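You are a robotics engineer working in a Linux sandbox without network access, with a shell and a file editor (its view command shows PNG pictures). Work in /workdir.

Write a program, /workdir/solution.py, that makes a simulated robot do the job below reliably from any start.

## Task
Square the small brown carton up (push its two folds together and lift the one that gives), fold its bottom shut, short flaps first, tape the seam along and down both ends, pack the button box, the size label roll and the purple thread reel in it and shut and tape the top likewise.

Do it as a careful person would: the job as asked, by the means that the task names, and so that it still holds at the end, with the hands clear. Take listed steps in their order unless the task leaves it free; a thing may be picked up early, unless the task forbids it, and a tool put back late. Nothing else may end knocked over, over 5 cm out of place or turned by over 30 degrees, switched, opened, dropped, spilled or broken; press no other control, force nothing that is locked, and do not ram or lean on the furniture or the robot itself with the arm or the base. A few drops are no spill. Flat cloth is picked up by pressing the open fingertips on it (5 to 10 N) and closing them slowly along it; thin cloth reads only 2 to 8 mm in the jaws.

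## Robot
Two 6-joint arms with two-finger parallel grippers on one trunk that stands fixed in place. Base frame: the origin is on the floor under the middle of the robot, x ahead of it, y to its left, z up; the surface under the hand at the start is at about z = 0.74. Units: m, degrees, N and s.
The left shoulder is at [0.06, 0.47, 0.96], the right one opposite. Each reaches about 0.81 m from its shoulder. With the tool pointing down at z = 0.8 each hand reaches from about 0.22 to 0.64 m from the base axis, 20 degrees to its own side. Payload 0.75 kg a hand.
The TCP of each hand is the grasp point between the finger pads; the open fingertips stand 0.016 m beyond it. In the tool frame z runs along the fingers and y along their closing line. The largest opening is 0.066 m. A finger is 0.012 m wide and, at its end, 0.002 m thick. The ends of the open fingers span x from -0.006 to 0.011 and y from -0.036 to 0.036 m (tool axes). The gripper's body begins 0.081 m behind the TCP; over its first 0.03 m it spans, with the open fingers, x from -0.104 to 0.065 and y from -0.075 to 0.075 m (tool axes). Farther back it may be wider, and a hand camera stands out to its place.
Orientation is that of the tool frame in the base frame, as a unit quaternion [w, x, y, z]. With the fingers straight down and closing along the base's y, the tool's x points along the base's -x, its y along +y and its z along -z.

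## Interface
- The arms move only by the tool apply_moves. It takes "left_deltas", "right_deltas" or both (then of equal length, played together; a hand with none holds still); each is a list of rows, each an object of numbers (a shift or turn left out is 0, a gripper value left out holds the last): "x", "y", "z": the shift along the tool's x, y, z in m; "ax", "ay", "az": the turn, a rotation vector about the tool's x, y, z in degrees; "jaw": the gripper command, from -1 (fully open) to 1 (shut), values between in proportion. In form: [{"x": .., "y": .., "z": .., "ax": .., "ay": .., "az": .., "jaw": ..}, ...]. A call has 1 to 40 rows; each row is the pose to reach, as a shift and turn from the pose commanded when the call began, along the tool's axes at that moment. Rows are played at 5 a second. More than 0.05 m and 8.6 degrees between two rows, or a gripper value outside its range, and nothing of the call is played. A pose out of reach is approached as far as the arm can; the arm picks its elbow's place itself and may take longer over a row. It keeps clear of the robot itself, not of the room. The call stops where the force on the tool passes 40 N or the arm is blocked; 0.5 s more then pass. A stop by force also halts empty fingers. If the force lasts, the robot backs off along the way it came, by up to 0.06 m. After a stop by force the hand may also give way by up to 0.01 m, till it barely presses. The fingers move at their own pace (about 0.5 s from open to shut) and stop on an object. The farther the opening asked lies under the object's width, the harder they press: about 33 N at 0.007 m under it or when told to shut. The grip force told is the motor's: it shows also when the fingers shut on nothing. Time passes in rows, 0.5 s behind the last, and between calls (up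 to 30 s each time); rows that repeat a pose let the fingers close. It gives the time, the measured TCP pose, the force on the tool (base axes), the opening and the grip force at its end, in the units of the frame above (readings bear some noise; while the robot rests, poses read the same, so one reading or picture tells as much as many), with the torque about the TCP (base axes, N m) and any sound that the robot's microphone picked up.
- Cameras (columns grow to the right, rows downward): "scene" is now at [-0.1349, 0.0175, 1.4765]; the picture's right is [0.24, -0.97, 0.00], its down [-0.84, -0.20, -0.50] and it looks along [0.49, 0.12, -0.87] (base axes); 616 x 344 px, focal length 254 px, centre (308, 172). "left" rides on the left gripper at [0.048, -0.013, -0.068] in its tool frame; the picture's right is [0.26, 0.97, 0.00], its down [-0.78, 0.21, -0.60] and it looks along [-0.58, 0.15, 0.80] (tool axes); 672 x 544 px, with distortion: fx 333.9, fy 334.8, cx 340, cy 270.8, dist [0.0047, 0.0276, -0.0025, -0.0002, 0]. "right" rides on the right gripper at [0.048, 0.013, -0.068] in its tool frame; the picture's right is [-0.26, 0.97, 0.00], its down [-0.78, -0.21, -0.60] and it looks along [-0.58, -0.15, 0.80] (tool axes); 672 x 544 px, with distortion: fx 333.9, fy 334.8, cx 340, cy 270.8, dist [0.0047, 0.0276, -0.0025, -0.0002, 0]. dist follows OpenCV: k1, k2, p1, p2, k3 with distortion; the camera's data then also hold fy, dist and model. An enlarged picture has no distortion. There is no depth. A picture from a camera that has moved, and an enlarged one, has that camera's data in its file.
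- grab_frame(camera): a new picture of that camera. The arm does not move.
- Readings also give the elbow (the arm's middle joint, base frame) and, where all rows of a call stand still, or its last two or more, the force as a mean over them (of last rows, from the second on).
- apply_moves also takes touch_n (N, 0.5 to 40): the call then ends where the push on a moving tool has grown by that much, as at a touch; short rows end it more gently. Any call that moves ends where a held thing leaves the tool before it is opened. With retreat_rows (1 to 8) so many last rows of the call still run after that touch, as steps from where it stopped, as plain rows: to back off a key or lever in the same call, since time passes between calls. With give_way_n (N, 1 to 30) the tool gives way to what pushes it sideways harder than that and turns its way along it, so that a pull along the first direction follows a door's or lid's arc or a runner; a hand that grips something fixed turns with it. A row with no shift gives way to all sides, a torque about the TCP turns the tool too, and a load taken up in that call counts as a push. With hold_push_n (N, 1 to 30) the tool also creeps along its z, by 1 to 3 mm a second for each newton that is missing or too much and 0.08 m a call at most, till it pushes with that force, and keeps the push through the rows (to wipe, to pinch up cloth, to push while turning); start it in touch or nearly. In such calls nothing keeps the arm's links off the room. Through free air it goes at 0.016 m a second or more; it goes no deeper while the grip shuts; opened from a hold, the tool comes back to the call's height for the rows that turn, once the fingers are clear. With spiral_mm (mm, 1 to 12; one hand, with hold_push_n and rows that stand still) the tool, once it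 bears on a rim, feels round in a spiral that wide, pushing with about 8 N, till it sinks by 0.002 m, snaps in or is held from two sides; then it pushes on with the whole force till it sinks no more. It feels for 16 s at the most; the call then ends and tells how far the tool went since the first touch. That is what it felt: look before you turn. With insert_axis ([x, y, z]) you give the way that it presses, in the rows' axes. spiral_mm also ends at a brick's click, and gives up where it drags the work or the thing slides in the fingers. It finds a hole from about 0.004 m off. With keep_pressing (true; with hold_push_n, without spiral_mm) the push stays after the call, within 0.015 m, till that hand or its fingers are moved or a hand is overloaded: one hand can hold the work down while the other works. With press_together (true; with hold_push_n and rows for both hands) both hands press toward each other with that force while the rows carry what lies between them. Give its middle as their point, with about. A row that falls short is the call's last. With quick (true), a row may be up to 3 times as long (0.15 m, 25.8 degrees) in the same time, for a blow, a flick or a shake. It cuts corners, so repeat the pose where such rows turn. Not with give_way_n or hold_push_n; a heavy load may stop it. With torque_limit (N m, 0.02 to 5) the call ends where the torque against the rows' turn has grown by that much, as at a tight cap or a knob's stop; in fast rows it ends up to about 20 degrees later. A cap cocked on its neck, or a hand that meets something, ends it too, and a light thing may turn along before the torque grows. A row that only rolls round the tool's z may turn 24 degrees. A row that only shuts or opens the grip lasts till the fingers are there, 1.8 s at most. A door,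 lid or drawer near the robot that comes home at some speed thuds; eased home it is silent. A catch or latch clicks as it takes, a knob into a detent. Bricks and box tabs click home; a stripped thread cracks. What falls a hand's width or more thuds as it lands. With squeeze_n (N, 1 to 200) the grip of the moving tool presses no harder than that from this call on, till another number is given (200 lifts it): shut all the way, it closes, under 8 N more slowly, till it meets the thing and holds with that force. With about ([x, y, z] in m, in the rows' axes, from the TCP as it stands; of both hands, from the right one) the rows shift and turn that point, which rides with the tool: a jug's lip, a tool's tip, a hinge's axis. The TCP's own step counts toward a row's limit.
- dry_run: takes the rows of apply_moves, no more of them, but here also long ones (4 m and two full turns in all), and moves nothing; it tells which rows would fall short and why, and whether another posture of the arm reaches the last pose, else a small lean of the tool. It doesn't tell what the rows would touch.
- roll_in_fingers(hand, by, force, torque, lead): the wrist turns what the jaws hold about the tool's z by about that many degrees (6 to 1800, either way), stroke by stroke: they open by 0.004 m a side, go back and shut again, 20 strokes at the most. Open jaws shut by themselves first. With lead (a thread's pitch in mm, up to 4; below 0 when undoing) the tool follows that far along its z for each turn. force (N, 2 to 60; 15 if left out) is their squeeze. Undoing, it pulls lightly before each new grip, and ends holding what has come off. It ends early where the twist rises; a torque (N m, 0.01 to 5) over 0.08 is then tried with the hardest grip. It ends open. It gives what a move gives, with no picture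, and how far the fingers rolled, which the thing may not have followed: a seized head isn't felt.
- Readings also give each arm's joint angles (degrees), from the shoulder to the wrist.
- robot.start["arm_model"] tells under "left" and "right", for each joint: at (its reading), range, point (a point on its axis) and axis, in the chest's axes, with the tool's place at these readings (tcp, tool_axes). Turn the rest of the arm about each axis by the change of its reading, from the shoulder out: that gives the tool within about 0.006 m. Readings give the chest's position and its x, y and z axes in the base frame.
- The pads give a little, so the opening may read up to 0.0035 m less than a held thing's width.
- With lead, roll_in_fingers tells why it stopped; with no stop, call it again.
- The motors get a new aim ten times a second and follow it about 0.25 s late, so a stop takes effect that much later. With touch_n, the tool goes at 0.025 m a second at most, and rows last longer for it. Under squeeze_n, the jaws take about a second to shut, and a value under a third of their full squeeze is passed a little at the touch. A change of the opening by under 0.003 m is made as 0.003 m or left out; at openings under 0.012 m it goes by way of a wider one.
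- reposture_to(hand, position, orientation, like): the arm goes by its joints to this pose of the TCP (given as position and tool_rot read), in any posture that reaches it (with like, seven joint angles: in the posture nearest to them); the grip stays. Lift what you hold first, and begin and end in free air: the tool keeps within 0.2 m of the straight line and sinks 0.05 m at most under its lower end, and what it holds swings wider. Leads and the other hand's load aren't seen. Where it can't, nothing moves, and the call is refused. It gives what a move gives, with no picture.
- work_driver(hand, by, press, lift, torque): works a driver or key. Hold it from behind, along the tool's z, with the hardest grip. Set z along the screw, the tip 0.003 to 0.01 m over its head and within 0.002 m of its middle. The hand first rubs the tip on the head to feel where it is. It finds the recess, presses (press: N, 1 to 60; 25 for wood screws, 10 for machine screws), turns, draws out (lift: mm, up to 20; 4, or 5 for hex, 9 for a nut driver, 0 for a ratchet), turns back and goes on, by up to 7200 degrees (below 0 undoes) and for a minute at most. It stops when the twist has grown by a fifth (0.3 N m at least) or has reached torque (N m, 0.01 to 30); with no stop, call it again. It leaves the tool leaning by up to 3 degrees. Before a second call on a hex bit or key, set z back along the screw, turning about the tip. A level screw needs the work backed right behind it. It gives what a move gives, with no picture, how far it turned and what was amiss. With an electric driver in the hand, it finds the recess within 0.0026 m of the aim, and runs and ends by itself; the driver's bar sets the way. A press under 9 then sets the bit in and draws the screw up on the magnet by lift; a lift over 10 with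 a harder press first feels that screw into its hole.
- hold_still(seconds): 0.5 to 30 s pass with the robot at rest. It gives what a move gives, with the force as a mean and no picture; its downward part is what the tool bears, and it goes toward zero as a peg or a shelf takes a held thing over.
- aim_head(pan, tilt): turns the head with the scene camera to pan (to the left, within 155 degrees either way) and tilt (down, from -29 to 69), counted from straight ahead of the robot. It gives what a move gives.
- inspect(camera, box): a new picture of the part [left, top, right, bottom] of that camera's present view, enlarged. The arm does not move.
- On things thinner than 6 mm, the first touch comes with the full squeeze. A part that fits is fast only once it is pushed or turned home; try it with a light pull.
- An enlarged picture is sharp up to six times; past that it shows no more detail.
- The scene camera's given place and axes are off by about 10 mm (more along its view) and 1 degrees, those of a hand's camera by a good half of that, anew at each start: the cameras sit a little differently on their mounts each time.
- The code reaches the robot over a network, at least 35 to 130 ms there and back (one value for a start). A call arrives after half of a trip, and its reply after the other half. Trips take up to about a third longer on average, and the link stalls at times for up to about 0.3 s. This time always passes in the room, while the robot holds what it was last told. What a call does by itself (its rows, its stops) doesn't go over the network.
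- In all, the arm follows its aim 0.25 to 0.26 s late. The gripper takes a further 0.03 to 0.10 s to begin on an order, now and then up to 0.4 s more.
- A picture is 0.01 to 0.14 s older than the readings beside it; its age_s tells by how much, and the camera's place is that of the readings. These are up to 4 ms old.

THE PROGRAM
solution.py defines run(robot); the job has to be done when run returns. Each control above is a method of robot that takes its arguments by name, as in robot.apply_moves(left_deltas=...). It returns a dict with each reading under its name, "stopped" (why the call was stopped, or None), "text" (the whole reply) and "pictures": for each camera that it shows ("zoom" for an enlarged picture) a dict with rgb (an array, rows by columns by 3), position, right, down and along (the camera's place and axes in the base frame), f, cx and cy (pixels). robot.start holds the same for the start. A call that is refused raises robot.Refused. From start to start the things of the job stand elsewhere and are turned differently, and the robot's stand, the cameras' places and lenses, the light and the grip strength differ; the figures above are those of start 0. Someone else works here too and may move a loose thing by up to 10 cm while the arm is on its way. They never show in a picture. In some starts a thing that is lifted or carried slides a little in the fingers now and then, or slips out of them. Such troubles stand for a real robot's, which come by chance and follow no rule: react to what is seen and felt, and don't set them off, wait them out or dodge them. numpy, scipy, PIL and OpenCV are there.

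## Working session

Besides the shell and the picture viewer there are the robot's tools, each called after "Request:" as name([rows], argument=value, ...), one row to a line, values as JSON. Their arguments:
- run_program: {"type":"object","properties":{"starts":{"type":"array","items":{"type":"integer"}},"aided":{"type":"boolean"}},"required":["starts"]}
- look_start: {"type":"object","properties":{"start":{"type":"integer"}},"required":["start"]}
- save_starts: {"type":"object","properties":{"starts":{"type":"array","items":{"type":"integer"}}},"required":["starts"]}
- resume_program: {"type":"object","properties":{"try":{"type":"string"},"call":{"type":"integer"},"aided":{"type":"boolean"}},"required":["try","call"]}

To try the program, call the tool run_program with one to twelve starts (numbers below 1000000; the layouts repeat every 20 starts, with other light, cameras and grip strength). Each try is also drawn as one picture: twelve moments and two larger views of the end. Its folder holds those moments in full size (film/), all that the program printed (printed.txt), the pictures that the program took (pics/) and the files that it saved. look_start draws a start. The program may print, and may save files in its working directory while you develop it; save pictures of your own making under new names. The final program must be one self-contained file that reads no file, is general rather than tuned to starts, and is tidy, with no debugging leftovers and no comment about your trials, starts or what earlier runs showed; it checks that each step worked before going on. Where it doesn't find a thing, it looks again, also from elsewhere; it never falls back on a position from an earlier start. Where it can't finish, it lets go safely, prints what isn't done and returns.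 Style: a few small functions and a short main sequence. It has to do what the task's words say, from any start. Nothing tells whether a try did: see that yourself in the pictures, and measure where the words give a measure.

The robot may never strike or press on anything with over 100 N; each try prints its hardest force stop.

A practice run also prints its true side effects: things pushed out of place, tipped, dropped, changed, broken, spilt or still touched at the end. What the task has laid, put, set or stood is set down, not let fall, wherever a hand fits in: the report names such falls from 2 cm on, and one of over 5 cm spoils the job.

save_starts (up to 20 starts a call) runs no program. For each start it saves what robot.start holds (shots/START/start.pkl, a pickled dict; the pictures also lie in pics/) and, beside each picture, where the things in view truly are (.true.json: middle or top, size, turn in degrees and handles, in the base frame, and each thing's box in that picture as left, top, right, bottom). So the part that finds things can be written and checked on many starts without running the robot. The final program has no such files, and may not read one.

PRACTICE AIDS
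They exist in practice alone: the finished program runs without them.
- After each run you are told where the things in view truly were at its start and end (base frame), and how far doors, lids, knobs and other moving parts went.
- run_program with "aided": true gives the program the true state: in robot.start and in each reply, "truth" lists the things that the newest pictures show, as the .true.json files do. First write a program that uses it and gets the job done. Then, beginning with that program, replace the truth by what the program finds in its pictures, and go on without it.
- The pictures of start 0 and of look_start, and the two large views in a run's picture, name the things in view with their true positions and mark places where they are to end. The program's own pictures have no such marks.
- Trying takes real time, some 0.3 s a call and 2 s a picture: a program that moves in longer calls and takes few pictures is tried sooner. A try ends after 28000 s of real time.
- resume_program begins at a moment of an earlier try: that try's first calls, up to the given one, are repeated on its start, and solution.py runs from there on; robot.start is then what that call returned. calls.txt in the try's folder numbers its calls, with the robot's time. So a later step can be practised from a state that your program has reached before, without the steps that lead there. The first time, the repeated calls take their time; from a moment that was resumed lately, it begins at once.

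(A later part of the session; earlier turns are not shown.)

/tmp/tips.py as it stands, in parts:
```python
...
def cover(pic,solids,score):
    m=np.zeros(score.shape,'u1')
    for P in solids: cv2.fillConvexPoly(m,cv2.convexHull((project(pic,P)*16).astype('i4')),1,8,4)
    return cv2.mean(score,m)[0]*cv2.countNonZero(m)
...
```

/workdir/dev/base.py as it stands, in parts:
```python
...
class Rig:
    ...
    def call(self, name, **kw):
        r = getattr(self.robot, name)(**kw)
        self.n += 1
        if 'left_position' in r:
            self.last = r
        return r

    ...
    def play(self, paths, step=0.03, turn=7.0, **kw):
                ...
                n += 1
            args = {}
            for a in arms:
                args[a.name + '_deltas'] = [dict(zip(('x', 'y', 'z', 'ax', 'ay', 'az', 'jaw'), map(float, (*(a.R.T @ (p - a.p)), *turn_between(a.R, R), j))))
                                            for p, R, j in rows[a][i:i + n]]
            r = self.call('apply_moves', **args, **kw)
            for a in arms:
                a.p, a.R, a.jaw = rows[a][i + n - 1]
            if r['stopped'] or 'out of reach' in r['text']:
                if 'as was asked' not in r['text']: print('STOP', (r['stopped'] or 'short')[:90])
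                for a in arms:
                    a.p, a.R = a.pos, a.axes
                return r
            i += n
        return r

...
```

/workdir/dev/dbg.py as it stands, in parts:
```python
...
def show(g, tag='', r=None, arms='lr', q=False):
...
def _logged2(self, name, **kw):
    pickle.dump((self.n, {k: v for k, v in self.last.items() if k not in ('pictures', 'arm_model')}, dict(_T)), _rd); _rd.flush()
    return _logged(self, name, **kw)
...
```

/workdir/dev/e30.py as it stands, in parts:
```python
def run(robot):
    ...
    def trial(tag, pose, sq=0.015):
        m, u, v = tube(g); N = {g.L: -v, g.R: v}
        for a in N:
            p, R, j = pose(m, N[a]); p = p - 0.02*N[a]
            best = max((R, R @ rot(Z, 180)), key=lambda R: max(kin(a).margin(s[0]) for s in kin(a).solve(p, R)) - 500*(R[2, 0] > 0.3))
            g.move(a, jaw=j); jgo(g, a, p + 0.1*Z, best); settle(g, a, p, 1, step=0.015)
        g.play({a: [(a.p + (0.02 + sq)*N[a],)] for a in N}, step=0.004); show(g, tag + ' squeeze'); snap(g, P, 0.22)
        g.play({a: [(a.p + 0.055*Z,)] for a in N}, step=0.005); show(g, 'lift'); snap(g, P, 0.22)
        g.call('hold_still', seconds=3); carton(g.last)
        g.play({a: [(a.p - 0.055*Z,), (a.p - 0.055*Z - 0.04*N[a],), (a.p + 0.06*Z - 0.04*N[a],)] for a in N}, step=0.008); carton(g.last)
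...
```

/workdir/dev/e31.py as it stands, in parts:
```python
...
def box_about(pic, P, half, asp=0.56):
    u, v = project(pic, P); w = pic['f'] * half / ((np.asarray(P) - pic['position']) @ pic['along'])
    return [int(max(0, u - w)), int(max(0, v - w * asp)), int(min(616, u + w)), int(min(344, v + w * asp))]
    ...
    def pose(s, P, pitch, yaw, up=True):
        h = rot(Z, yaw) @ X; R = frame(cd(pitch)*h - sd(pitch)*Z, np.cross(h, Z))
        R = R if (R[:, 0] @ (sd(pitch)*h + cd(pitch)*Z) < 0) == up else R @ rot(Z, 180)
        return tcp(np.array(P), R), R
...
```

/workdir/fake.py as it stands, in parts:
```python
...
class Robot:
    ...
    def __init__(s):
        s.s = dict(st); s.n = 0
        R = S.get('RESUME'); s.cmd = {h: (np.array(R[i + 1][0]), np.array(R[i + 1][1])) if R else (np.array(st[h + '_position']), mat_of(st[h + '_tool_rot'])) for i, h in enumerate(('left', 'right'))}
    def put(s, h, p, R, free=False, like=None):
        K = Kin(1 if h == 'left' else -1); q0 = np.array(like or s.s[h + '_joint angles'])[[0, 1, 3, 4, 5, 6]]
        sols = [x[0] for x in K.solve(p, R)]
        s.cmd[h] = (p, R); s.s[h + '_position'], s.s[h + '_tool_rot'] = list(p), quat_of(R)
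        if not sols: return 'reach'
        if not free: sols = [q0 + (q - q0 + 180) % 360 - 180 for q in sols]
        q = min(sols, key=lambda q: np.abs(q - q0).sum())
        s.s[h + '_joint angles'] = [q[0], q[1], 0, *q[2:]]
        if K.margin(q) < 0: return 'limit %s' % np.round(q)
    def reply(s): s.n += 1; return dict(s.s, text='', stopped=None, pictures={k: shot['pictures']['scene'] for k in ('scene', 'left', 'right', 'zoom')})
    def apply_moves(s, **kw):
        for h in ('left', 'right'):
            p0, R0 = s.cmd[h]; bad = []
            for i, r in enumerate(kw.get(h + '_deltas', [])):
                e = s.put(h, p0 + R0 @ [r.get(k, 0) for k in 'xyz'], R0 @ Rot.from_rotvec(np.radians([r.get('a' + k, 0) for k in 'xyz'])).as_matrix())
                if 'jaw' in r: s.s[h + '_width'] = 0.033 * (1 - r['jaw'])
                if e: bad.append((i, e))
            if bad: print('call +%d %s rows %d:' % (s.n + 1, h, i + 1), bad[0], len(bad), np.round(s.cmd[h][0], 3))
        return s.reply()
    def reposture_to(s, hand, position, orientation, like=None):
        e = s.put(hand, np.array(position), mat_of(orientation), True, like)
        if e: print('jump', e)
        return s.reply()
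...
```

```bash
mkdir -p /workdir/src && cd /workdir/src && cat > a_arm.py <<'E'
"""Squares up a flat carton, tapes its bottom, packs three things in it and tapes it shut.

All poses are those of the fingertips, in the base frame: (position, tool axes, jaw opening).
The scene camera and the arms' joint offsets are calibrated against each other at the start.
"""
from dataclasses import dataclass, replace
from itertools import product

import cv2
import numpy as np
from scipy.optimize import least_squares
from scipy.spatial.transform import Rotation

X, Y, Z = np.eye(3)
TABLE = 0.74
DECK_EDGE, DECK_TOP = 0.176, 0.845
OPEN, SHUT = 0.066, 0.0
TCP_TO_TIP = 0.016


class Failed(Exception):
    """A step that could not be done."""


# ---------------------------------------------------------------- geometry

def sin(degrees):
    return np.sin(np.radians(degrees))


def cos(degrees):
    return np.cos(np.radians(degrees))


def norm(vector):
    return float(np.linalg.norm(vector))


def unit(vector):
    return np.asarray(vector, float) / norm(vector)


def heading(yaw):
    return np.array([cos(yaw), sin(yaw), 0.0])


def yaw_of(vector):
    return float(np.degrees(np.arctan2(vector[1], vector[0])))


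def wrap(angle, period=360):
    return (angle + period / 2) % period - period / 2


def at_height(point, z):
    return np.array([point[0], point[1], z], float)


def rot(axis, degrees):
    return Rotation.from_rotvec(unit(axis) * np.radians(degrees)).as_matrix()


def turn_between(first, second):
    """The rotation vector, in degrees and in the axes of the first, that leads to the second."""
    return np.degrees(Rotation.from_matrix(first.T @ second).as_rotvec())


def frame(fingers, closing):
    """Tool axes with the fingers along a direction and the closing line as near to another as can be."""
    z = unit(fingers)
    y = unit(closing - z * (z @ closing))
    return np.column_stack([np.cross(y, z), y, z])


def aim(yaw, pitch):
    """Tool axes with the fingers toward yaw, pitched down, the closing line level and the big camera on top."""
    return frame(cos(pitch) * heading(yaw) - sin(pitch) * Z, heading(yaw + 90))


def cuboid(xs, ys, zs):
    return np.array(list(product(xs, ys, zs)), float)


def cylinder(radius, heights, x=0.0, y=0.0):
    return np.array([[x + radius * cos(a), y + radius * sin(a), z] for z in heights for a in range(0, 360, 15)])


HAND_HULL = np.vstack([cuboid((-0.006, 0.006), (-0.002, 0.002), (0,)),
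                       cuboid((-0.028, 0.028), (-0.075, 0.075), (-0.097, -0.116)),
                       cuboid((0.065,), (-0.028, 0.028), (-0.084, -0.116)),
                       cuboid((-0.11,), (-0.035, 0.035), (-0.116, -0.156))])


# ---------------------------------------------------------------- arms

class Arm:
    """One arm: its kinematics, the pose that it is meant to have and the pose that it was last sent."""
    UPPER, FORE, HAND, KINK, REACH = 0.30594, 0.3, 0.21575, 11.25, 0.602
    LIMITS = np.array([[-175, 175], [-104, 70], [2, 178], [-175, 175], [8, 126], [-175, 175]], float)
    FRICTION = np.array([0.18, 0.62, 0.4, 0.2, 0.15, 0.22])
    DROOP = np.array([0, 0.5, 0, 0, 0, 0])
    ELBOW_FLEX = 3.5

    def __init__(self, rig, name):
        self.rig, self.name = rig, name
        self.side = 1 if name == 'left' else -1
        self.shoulder = np.array([0.06, 0.47 * self.side, 0.96])
        self.offsets = np.zeros(6)
        self.hull = HAND_HULL
        self.jaw = OPEN
        self.adopt()

    def links(self, q):
        """The level direction of the arm's plane, and the forearm's axes."""
        out = heading(-self.side * q[0])
        fore, across = sin(q[1] + q[2]) * out + cos(q[1] + q[2]) * Z, np.cross(Z, out)
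        return out, np.column_stack([np.cross(across, fore), across, fore])

    def forward(self, q):
        out, fore = self.links(q)
        wrist = [-self.side * q[3], q[4], -self.side * q[5]]
        axes = fore @ Rotation.from_euler('ZYZ', wrist, degrees=True).as_matrix()
        elbow = self.shoulder + self.UPPER * (sin(q[1] + self.KINK) * out + cos(q[1] + self.KINK) * Z)
        return elbow + self.FORE * fore[:, 2] + self.HAND * axes[:, 2], axes

    def inverse(self, p, R, near=None):
        """Joint angles for a pose, or for the nearest one in reach; without near, the wrist is not flipped."""
        d = p - self.HAND * R[:, 2] - self.shoulder
        span = min(norm(d), self.REACH)
        slope = np.degrees(np.arctan2(np.hypot(d[0], d[1]), d[2]))
        upper, fore = (np.degrees(np.arccos((a * a + span * span - b * b) / (2 * a * span)))
                       for a, b in ((self.UPPER, self.FORE), (self.FORE, self.UPPER)))
        arm = [-self.side * yaw_of(d), slope - upper - self.KINK, upper + fore + self.KINK]
        M = self.links(arm)[1].T @ R
        q = np.array([*arm, -self.side * yaw_of(M[:, 2]), np.degrees(np.arccos(np.clip(M[2, 2], -1, 1))),
                      -self.side * yaw_of(M[2] * [-1, 1, 0])])
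        if near is None:
            return q
        flipped = q * [1, 1, 1, 1, -1, 1] + [0, 0, 0, 180, 0, 180]
        return near + min((wrap(k - near) for k in (q, flipped)), key=norm)

    def error(self, q):
        """By how much the true joint angles exceed their readings."""
        out, fore = self.links(q)
        lever = out @ (self.FORE * fore[:, 2] + self.HAND * self.forward(q)[1][:, 2])
        return self.offsets + [0, 0, self.ELBOW_FLEX * (lever - 0.36), 0, 0, 0]

    def margin(self, poses):
        """How easily a path is followed: the least room, in degrees or mm, to a joint limit or to full stretch."""
        q = np.degrees(np.unwrap(np.radians([self.inverse(p, R) for p, R, *_ in poses]), axis=0))
        stretch = max(norm(p - self.HAND * R[:, 2] - self.shoulder) for p, R, *_ in poses)
        return min((q - self.LIMITS[:, 0]).min(), (self.LIMITS[:, 1] - q).min(), 1000 * (self.REACH - stretch))

    def lowest(self, p, R):
        return p[2] + (self.hull @ R[2]).min()

    def reading(self, name):
        return self.rig.last[f'{self.name}_{name}']

    def read_joints(self):
        w, x, y, z = self.reading('tool_rot')
        R = Rotation.from_quat([x, y, z, w]).as_matrix()
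        coarse = np.delete(self.reading('joint angles'), 2)
        return self.inverse(np.array(self.reading('position')) + TCP_TO_TIP * R[:, 2], R, coarse)

    def where(self, point=(0, 0, 0)):
        """Where a point that rides with the tool truly is."""
        q = self.read_joints()
        p, R = self.forward(q + self.error(q))
        return p + R @ point

    def raw(self, q):
        """The TCP pose that the motors read at these motor angles."""
        p, R = self.forward(q)
        return p - TCP_TO_TIP * R[:, 2], R

    def adopt(self):
        """Takes the measured pose as the one meant, as the robot does after a stop."""
        q = self.read_joints()
        self.q, self.sent = q + self.error(q), self.raw(q)
        self.p, self.R = self.forward(self.q)
        self.bias, self.sliding, self.in_step = np.zeros(3), np.zeros(6), False

    def command(self, p, R, jaw):
        """Makes a pose the one meant and gives what to send for it, allowing for offsets, droop and friction."""
        q = self.inverse(p + self.bias, R, self.q)
        self.sliding = np.clip(self.sliding + (q - self.q) / 0.08, -1, 1)
        self.p, self.R, self.jaw, self.q = p, R, jaw, q
        motor = q - self.error(q) - self.DROOP + self.FRICTION * self.sliding
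        motor[2] = max(motor[2], 18.0)
        return self.raw(motor)

    def row(self, start, pose, jaw):
        values = (*(start[1].T @ (pose[0] - start[0])), *turn_between(start[1], pose[1]), 1 - 2 * jaw / OPEN)
        return dict(zip(('x', 'y', 'z', 'ax', 'ay', 'az', 'jaw'), map(float, values)))

    def move(self, p=None, R=None, jaw=None, **options):
        return self.rig.move({self: [(p, R, jaw)]}, **options)

    def shift(self, by, **options):
        return self.move(self.p + by, **options)

    def follow(self, path, **options):
        return self.rig.move({self: path}, **options)

    def grip(self, jaw, slowly=False):
        """Sets the opening; slowly, in steps from the present width."""
        width = self.reading('width')
        steps = max(1, int(abs(jaw - width) / 0.005)) if slowly else 1
        return self.follow([(None, None, float(w)) for w in np.linspace(min(width, OPEN), jaw, steps + 1)[1:].clip(0, OPEN)])


def fill_in(arm, path):
    """The way points of a path, behind the arm's present pose, with what is left out kept from before."""
    poses = [(arm.p, arm.R, arm.jaw)]
    for point in path:
        point = tuple(point) + (None,) * (3 - len(point))
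        poses.append(tuple(old if new is None else new for new, old in zip(point, poses[-1])))
    return poses


def subdivide(paths, step, turn):
    """Cuts the arms' paths alike into rows that shift and turn no more than step and turn."""
    full = {arm: fill_in(arm, path) for arm, path in paths.items()}
    rows = {arm: [] for arm in paths}
    for k in range(len(next(iter(paths.values())))):
        legs = {arm: (poses[k + 1][0] - poses[k][0], turn_between(poses[k][1], poses[k + 1][1])) for arm, poses in full.items()}
        count = int(max(max(norm(d) / step, norm(r) / turn) for d, r in legs.values()) + 0.999) or 1
        for arm, (d, r) in legs.items():
            (p, R, _), jaw = full[arm][k], full[arm][k + 1][2]
            rows[arm] += [(p + d * t, R @ Rotation.from_rotvec(np.radians(r) * t).as_matrix(), jaw)
                          for t in np.arange(1, count + 1) / count]
    return rows


class Rig:
    """The robot: both arms, the scene camera and what was heard."""
    PARK = {'left': np.array([0.27, 0.36, 1.06]), 'right': np.array([0.27, -0.54, 1.06])}

    def __init__(self, robot):
        self.robot, self.last, self.heard = robot, robot.start, ''
        self.left, self.right = Arm(self, 'left'), Arm(self, 'right')
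        self.camera_error, self.colour_gain, self.scene = np.zeros(6), np.ones(3), None

    def call(self, name, **arguments):
        reply = getattr(self.robot, name)(**arguments)
        if 'left_position' in reply:
            self.last = reply
        self.heard += str(reply.get('heard') or '')
        return reply

    def wait(self, seconds):
        self.call('hold_still', seconds=seconds)

    def move(self, paths, step=0.03, turn=5.5, **options):
        """Plays {arm: [pose, ...]} for one arm or both together; tells whether it ran to its end."""
        rows = subdivide(paths, step, turn)
        for first in range(0, len(next(iter(rows.values()))), 28):
            deltas = {}
            for arm, poses in rows.items():
                start = arm.sent
                deltas[f'{arm.name}_deltas'] = []
                for p, R, jaw in poses[first:first + 28]:
                    arm.sent = arm.command(p, R, jaw)
                    deltas[f'{arm.name}_deltas'].append(arm.row(start, arm.sent, jaw))
            reply = self.call('apply_moves', **deltas, **options)
            if reply['stopped'] or 'out of reach' in reply['text']:
                for arm in rows:
                    arm.adopt()
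                return False
        return True

    def settle(self, *arms, point=(0, 0, 0), within=0.0015):
        """Corrects the aim of hands in free air till they stand where they are meant to."""
        for _ in range(4):
            misses = {arm: arm.p + arm.R @ point - arm.where(point) for arm in arms}
            misses = {arm: miss for arm, miss in misses.items() if norm(miss) > within}
            if not misses:
                return
            for arm, miss in misses.items():
                arm.bias = arm.bias + 0.8 * miss * min(1, 0.015 / norm(miss))
            self.move({arm: [()] for arm in misses})

    def travel(self, goals):
        """Goes by the joints to {arm: pose} through free air, no lower than the lower end."""
        ends = {arm: arm.inverse(*goal[:2]) for arm, goal in goals.items()}
        count = 1 + int(max(np.abs(q - arm.q).max() for arm, q in ends.items()) / 4)
        paths = {}
        for arm, q in ends.items():
            poses = [arm.forward(k) for k in np.linspace(arm.q, q, count + 1)]
            floor = min(arm.lowest(*poses[0]), arm.lowest(*poses[-1]))
            paths[arm] = [(p + max(0, floor - arm.lowest(p, R)) * Z, R, *goals[arm][2:]) for p, R in poses[1:]]
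            arm.bias = np.zeros(3)
        if not self.move(paths):
            raise Failed('an arm was held up on its way')

    def park(self, *arms, clear=0.99):
        """Lifts the hands to a clear height and takes them out of the camera's view."""
        self.move({arm: [(arm.p + max(0, min(0.14, clear - arm.lowest(arm.p, arm.R))) * Z,)] for arm in arms})
        self.travel({arm: (self.PARK[arm.name], aim(-40 * arm.side, 75)) for arm in arms})
        for arm in arms:
            if not arm.in_step:
                x, y, z, w = map(float, Rotation.from_matrix(arm.sent[1]).as_quat())
                self.call('reposture_to', hand=arm.name, position=arm.sent[0].tolist(), orientation=[w, x, y, z],
                          like=np.insert(arm.q, 2, 0).tolist())
                arm.in_step = True

    def look(self, point, half_width):
        """An enlarged picture of the scene round a point."""
        whole = View(self.scene, self.camera_error, self.colour_gain)
        half = whole.f * half_width / norm(point - whole.origin) * np.array([1, 0.56])
        middle = np.clip(whole.project(point), half, whole.val.shape[::-1] - half)
        box = [int(k) for k in (*(middle - half), *(middle + half))]
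        return View(self.call('inspect', camera='scene', box=box)['pictures']['zoom'], self.camera_error, self.colour_gain)

E
cat > b_see.py <<'E'

# ---------------------------------------------------------------- seeing

CARD_COLOUR = np.array([180.0, 143.0, 98.0])


class View:
    """A picture with its camera put right and its colours balanced on the carton's brown."""

    def __init__(self, picture, camera_error, colour_gain):
        self.picture = picture
        self.f, self.middle = picture['f'], np.array([picture['cx'], picture['cy']]) - 0.5
        self.place(camera_error)
        self.rgb = cv2.GaussianBlur(np.asarray(picture['rgb'], np.float32), (0, 0), 1.0) * np.float32(colour_gain)
        self.hue, self.sat, self.val = cv2.split(cv2.cvtColor(self.rgb / 255, cv2.COLOR_RGB2HSV))
        self.tape = self.colour(15, 36, 0.62) & (self.val > 0.25)
        self.card = self.colour(18, 42, 0.33) & (self.val > 0.12)
        self.red = self.colour(-20, 13, 0.5)
        self.white = (self.sat < 0.3) & (self.val > 0.55) & (self.rgb[..., 0] > 0.97 * self.rgb[..., 2])
        self.robot = ~self.card & ((self.val < 0.28) | (self.val < 0.42) & (self.sat < 0.12))

    def place(self, camera_error):
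        self.origin = np.array(self.picture['position']) + camera_error[:3]
        self.axes = Rotation.from_rotvec(camera_error[3:]).apply([self.picture[k] for k in ('right', 'down', 'along')])

    def colour(self, low_hue, high_hue, least_saturation):
        return ((self.hue - low_hue) % 360 < high_hue - low_hue) & (self.sat > least_saturation)

    def project(self, points):
        local = (points - self.origin) @ self.axes.T
        return self.middle + self.f * local[..., :2] / local[..., 2:]

    def ground(self, pixels, z):
        """The points at a height that these pixels show."""
        rays = (np.asarray(pixels) - self.middle) / self.f @ self.axes[:2] + self.axes[2]
        return self.origin + rays * (z - self.origin[2]) / rays[..., 2:]

    def outline(self, solids):
        """The mask of the pixels that some convex solids, given by their corners, cover."""
        mask = np.zeros(self.val.shape, np.uint8)
        for corners in solids:
            cv2.fillConvexPoly(mask, cv2.convexHull((16 * self.project(corners)).astype(np.int32)), 1, cv2.LINE_8, 4)
        return mask

    def votes(self, mask):
        """1 for a pixel of the mask, 0 where the robot may hide it, else -1."""
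        return np.where(mask, 1, np.where(self.robot, 0, -1)).astype(np.float32)

    def support(self, solids, votes):
        mask = self.outline(solids)
        return cv2.mean(votes, mask)[0] * cv2.countNonZero(mask)

    def share(self, solids, mask):
        """The part of the solids' outline that the mask fills, of all that the robot does not hide."""
        shown = (self.outline(solids) > 0) & (mask | ~self.robot)
        return float((mask & shown).sum() / max(1, shown.sum()))

    def blobs(self, mask, least_area, z):
        """The patches of a mask that are no smaller than an area in m2, as points at a height, the largest first."""
        count, labels, stats, _ = cv2.connectedComponentsWithStats(cv2.medianBlur(mask.astype(np.uint8), 3))
        areas = stats[:, cv2.CC_STAT_AREA] * ((self.origin[2] - z) / self.axes[2, 2] / self.f) ** 2
        return [self.ground(np.argwhere(labels == k)[:, ::-1], z) for k in np.argsort(-areas) if k and areas[k] > least_area]


def climb(score, start, steps, rounds=5):
    """The parameters of the nearest peak of a score, by a pattern search with shrinking steps."""
    x, steps = np.array(start, float), np.array(steps, float)
    best = score(x)
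    for _ in range(rounds):
        for _ in range(25):
            before = x
            for change in (*np.diag(steps), *np.diag(-steps), None):
                trial = 2 * x - before if change is None else x + change
                value = score(trial)
                if value > best:
                    x, best = trial, value
            if x is before:
                break
        steps /= 2
    return x


def placed(solids, x, y, yaw=0.0):
    turn = rot(Z, yaw).T
    return [corners @ turn + [x, y, TABLE] for corners in solids]


def long_axis(points):
    """The yaw of the longer side of the least rectangle round some points."""
    _, (a, b), angle = cv2.minAreaRect(np.float32(points[:, :2] * 1000))
    return angle if a > b else angle + 90

# the carton, hinge to hinge
LENGTH, WIDTH, HEIGHT, FLAP, BOARD = 0.19, 0.129, 0.096, 0.066, 0.0035
EDGE = HEIGHT / 2 + FLAP
RIM_ON_FLAPS, RIM_ON_BOTTOM = TABLE + FLAP + HEIGHT, TABLE + BOARD + HEIGHT


def lying_carton(opening=2.0, tilt=0.0):
    """The carton's boards as it lies: x from its left fold, opened by an angle and tilted about that fold."""
    front, side = (size * np.array([cos(a), 0, sin(a)]) for size, a in ((LENGTH, tilt), (WIDTH, tilt + opening)))
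    solids = []
    for start, along, upper in ((0 * X, front, -1), (front, side, -1), (0 * X, side, 1), (side, front, 1)):
        axes = np.array([unit(along), Y, upper * np.cross(unit(along), Y)])
        reach = EDGE if along is front else EDGE - 0.004
        for inset, half in ((0, HEIGHT / 2), (0.003, reach)):
            solids.append(start + BOARD * Z + cuboid((inset, norm(along) - inset), (-half, half), (0, BOARD)) @ axes)
    return solids


@dataclass
class Flat:
    """The lying carton: the middle of its left fold, the yaw toward its right fold, and how far it is opened and tilted."""
    fold: np.ndarray
    yaw: float
    opening: float = 2.0
    tilt: float = 0.0

    @property
    def axes(self):
        return heading(self.yaw), heading(self.yaw + 90)

    def point(self, along, across=0.0, up=0.0):
        return self.fold + rot(Z, self.yaw) @ [along, across, up]

    def solids(self):
        return placed(lying_carton(self.opening, self.tilt), *self.fold[:2], self.yaw)


def fit_flat(view, guess, lifted=False):
    def model(k):
        return Flat(at_height(k, TABLE), *k[2:])

    votes = view.votes(view.card & ~view.tape)
    start, steps = [*guess.fold[:2], guess.yaw, guess.opening, guess.tilt], [0.008, 0.008, 2, 4, 2]
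    size = 5 if lifted else 3
    return model(climb(lambda k: view.support(model(k).solids(), votes), start[:size], steps[:size]))


def find_flat(view):
    """The flat carton in a picture, or None."""
    for points in view.blobs(view.card & ~view.tape, 0.02, TABLE + 0.008):
        yaw = wrap(long_axis(points) + 90, 180) - 90
        flat = fit_flat(view, Flat(points.mean(0) - (LENGTH + WIDTH) / 2 * heading(yaw), yaw))
        if view.share(flat.solids(), view.card) > 0.9:
            return flat
    return None


@dataclass
class Box:
    """The standing carton: its middle on the table, the yaw of its seam, the angle between its walls,
    the height of its rim, and how far its upper flaps are folded in (the right or near one first)."""
    middle: np.ndarray
    yaw: float
    angle: float = 90.0
    rim: float = RIM_ON_FLAPS
    long_flaps: tuple = (0.0, 0.0)
    short_flaps: tuple = (0.0, 0.0)

    @property
    def axes(self):
        return heading(self.yaw), heading(self.yaw + 90)

    def point(self, along, across=0.0, above_rim=0.0):
        return at_height(self.middle, self.rim) + rot(Z, self.yaw) @ [along, across, above_rim]

    def corner(self, along, across):
        """The outer top corner on the side that two signs give."""
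        return self.point(along * LENGTH / 2, across * BOARD) + across * WIDTH / 2 * heading(self.yaw + self.angle) \
            + along * BOARD / 2 * heading(self.yaw + self.angle - 90)

    def solids(self):
        corners = [self.corner(*signs) for signs in product((-1, 1), repeat=2)]
        solids = [np.array(corners + [at_height(c, TABLE) for c in corners])]
        for side, long, short in zip((-1, 1), self.long_flaps, self.short_flaps):
            for ends, inward, fold, drop in (([self.corner(k, side) for k in (-1, 1)], self.yaw + 90, long, 0),
                                             ([self.corner(side, k) for k in (-1, 1)], self.yaw + self.angle - 90, short, 0.004)):
                hinge = np.array(ends) + 0.004 * unit(ends[1] - ends[0]) * [[1], [-1]] - drop * Z
                solids.append(np.vstack([hinge, hinge + FLAP * (cos(fold) * Z - sin(fold) * side * heading(inward))]))
        return solids


def fit_box(view, guess, free_flaps=False):
    def model(k):
        flaps = {'long_flaps': tuple(k[4:])} if free_flaps else {}
        return replace(guess, middle=at_height(k, TABLE), yaw=k[2], angle=k[3], **flaps)

    votes = view.votes(view.card) - view.white
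    start, steps = [*guess.middle[:2], guess.yaw, guess.angle, *guess.long_flaps], [0.012, 0.012, 5, 5, 10, 10]
    size = 6 if free_flaps else 4
    for scale in (1, 0.5):
        start = climb(lambda k: view.support(model(k).solids(), votes), start[:size], np.multiply(steps[:size], scale))
    return model(start)


FINGERS = np.vstack([cuboid((-0.006, 0.006), (-0.002, 0.002), (0,)), cuboid((-0.02, 0.02), (-0.018, 0.018), (-0.04,))])


def find_fingertip(view, p, R, within):
    """The pixel of the shut fingertips that are expected at a pose, or None."""
    scale = view.f / ((p - view.origin) @ view.axes[2])
    size, pad = int(0.022 * scale), int(within * scale)
    expected = view.project(p)
    x, y = np.round(expected).astype(int)
    if not (size <= x < view.val.shape[1] - size and size <= y < view.val.shape[0] - size):
        return None
    wedge = view.outline([p + FINGERS @ R.T])[y - size:y + size + 1, x - size:x + size + 1] > 0
    disc = np.hypot(*np.mgrid[-size:size + 1, -size:size + 1]) <= size
    template = np.float32((disc & wedge) / (disc & wedge).sum() - (disc & ~wedge) / (disc & ~wedge).sum())
    dark = np.pad(np.float32(np.clip((0.42 - view.val) / 0.16, 0, 1) * (view.sat < 0.45)), pad)
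    match = cv2.matchTemplate(dark[y - size:y + size + 2 * pad + 1, x - size:x + size + 2 * pad + 1], template, cv2.TM_CCORR)
    _, best, _, place = cv2.minMaxLoc(match)
    return expected + place - pad if best > 0.65 else None

E
cat > c_cal.py <<'E'

# ---------------------------------------------------------------- calibration

# fingertip position, yaw and pitch of the left hand, then of the right one
CALIBRATION_POSES = [((0.35, 0.08, 0.89), -90, 12, (0.33, -0.31, 0.89), 90, 12),
                     ((0.39, -0.03, 0.89), -90, 25, (0.37, -0.32, 0.88), 62, 25),
                     ((0.33, -0.05, 0.84), -90, 45, (0.43, -0.18, 0.84), 90, 40),
                     ((0.40, 0.00, 0.84), -120, 55, (0.30, -0.15, 0.83), 120, 55),
                     ((0.42, 0.07, 0.85), -120, 60, (0.39, -0.14, 0.83), 145, 55),
                     ((0.27, 0.07, 0.90), -120, 55, (0.37, -0.31, 0.90), 150, 70),
                     ((0.27, 0.06, 0.94), -150, 12, (0.26, -0.24, 0.97), 150, 55)]
CAMERA_SPREAD = [0.013, 0.01, 0.013, 0.018, 0.018, 0.018]
JOINT_SPREAD = [1.5, 0.8, 1.0, 4.0, 1.5]


def survey(rig):
    """Parks the arms, balances the colours and finds the flat carton, turning the head if need be."""
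    rig.park(rig.left, rig.right)
    for pan in (-15, -30, 5):
        rig.call('aim_head', pan=pan, tilt=52)
        rig.scene = rig.call('grab_frame', camera='scene')['pictures']['scene']
        view = rig.look(at_height([-0.1, 0] + 0.56 * heading(pan)[:2], TABLE), 0.5)
        for points in view.blobs(view.colour(20, 44, 0.28) & (view.val > 0.3), 0.03, TABLE)[:3]:
            columns, rows = np.round(view.project(points)).astype(int).T
            rig.colour_gain = CARD_COLOUR / np.median(view.rgb[rows, columns], axis=0)
            flat = find_flat(View(view.picture, rig.camera_error, rig.colour_gain))
            if flat:
                return flat
        rig.colour_gain = np.ones(3)
    raise Failed('the carton was not found')


def fold_pixels(view, flat):
    """The pixels of the flat carton's two folds; their true distance tells how far off the camera is."""
    solids, votes = lying_carton(), view.votes(view.card & ~view.tape)
    x, y, yaw, stretch, _ = climb(lambda k: view.support(placed([s * [k[3], k[4], 1] for s in solids], *k[:3]), votes),
                                  [*flat.fold[:2], flat.yaw, 1, 1], [0.004, 0.004, 1, 0.012, 0.012])
    return view.project(np.array([x, y, TABLE + 0.007]) + np.outer([0, stretch * (LENGTH + WIDTH)], heading(yaw)))


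def fit_calibration(rig, shots, within, ruler):
    """Fits the camera's error and the joint offsets to the fingertips that lie near where they are expected."""
    def apply(k):
        rig.camera_error, rig.left.offsets[:5], rig.right.offsets[:5] = k[:6], k[6:11], k[11:]
        for view in [ruler[0]] + [shot[0] for shot in shots]:
            view.place(rig.camera_error)

    def misses(k):
        apply(k * spread)
        tips = [(view.project(arm.forward(q + arm.error(q))[0]) - pixel) / view.f / 0.0015 for view, arm, q, pixel in seen]
        length = norm(np.diff(ruler[0].ground(ruler[1], TABLE + 0.007), axis=0))
        return np.concatenate([*tips, [(length - LENGTH - WIDTH) / 0.0015]])

    def softened(k):
        miss = misses(k)
        return np.concatenate([np.sign(miss) * np.sqrt(4 * np.log1p(miss ** 2 / 4)), k])

    spread = np.array(CAMERA_SPREAD + 2 * JOINT_SPREAD)
    seen = [(view, arm, q, find_fingertip(view, *arm.forward(q + arm.error(q)), within)) for view, arm, q in shots]
    seen = [shot for shot in seen if shot[3] is not None]
    rough = least_squares(lambda k: np.concatenate([misses(k) / 3, k]), np.zeros(16), loss='soft_l1').x
    miss = misses(least_squares(softened, rough).x)[:-1].reshape(-1, 2)
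    return [arm for (_, arm, _, _), m in zip(seen, miss) if norm(m) < 3]


def calibrate(rig, flat):
    """Shows the fingertips to the camera in several postures, so that hands and pictures agree."""
    view = rig.look(flat.point(0.16), 0.28)
    ruler, shots = (view, fold_pixels(view, fit_flat(view, flat))), []
    for nudge in (0 * Y, 0.03 * X - 0.04 * Y):
        for poses in CALIBRATION_POSES:
            goals = {arm: (nudge + p, aim(yaw, pitch), SHUT) for arm, (p, yaw, pitch) in ((rig.left, poses[:3]), (rig.right, poses[3:]))}
            rig.travel(goals)
            view = rig.look((rig.left.p + rig.right.p) / 2, norm(rig.left.p - rig.right.p) / 2 + 0.12)
            shots += [(view, arm, arm.read_joints()) for arm in goals]
        rig.park(rig.left, rig.right, clear=0)
        fit_calibration(rig, shots, 0.06, ruler)
        agreed = fit_calibration(rig, shots, 0.012, ruler)
        if min(agreed.count(rig.left), agreed.count(rig.right)) >= 5:
            return
    raise Failed('the camera does not show the fingertips')

E
```

```text
(no output)
```

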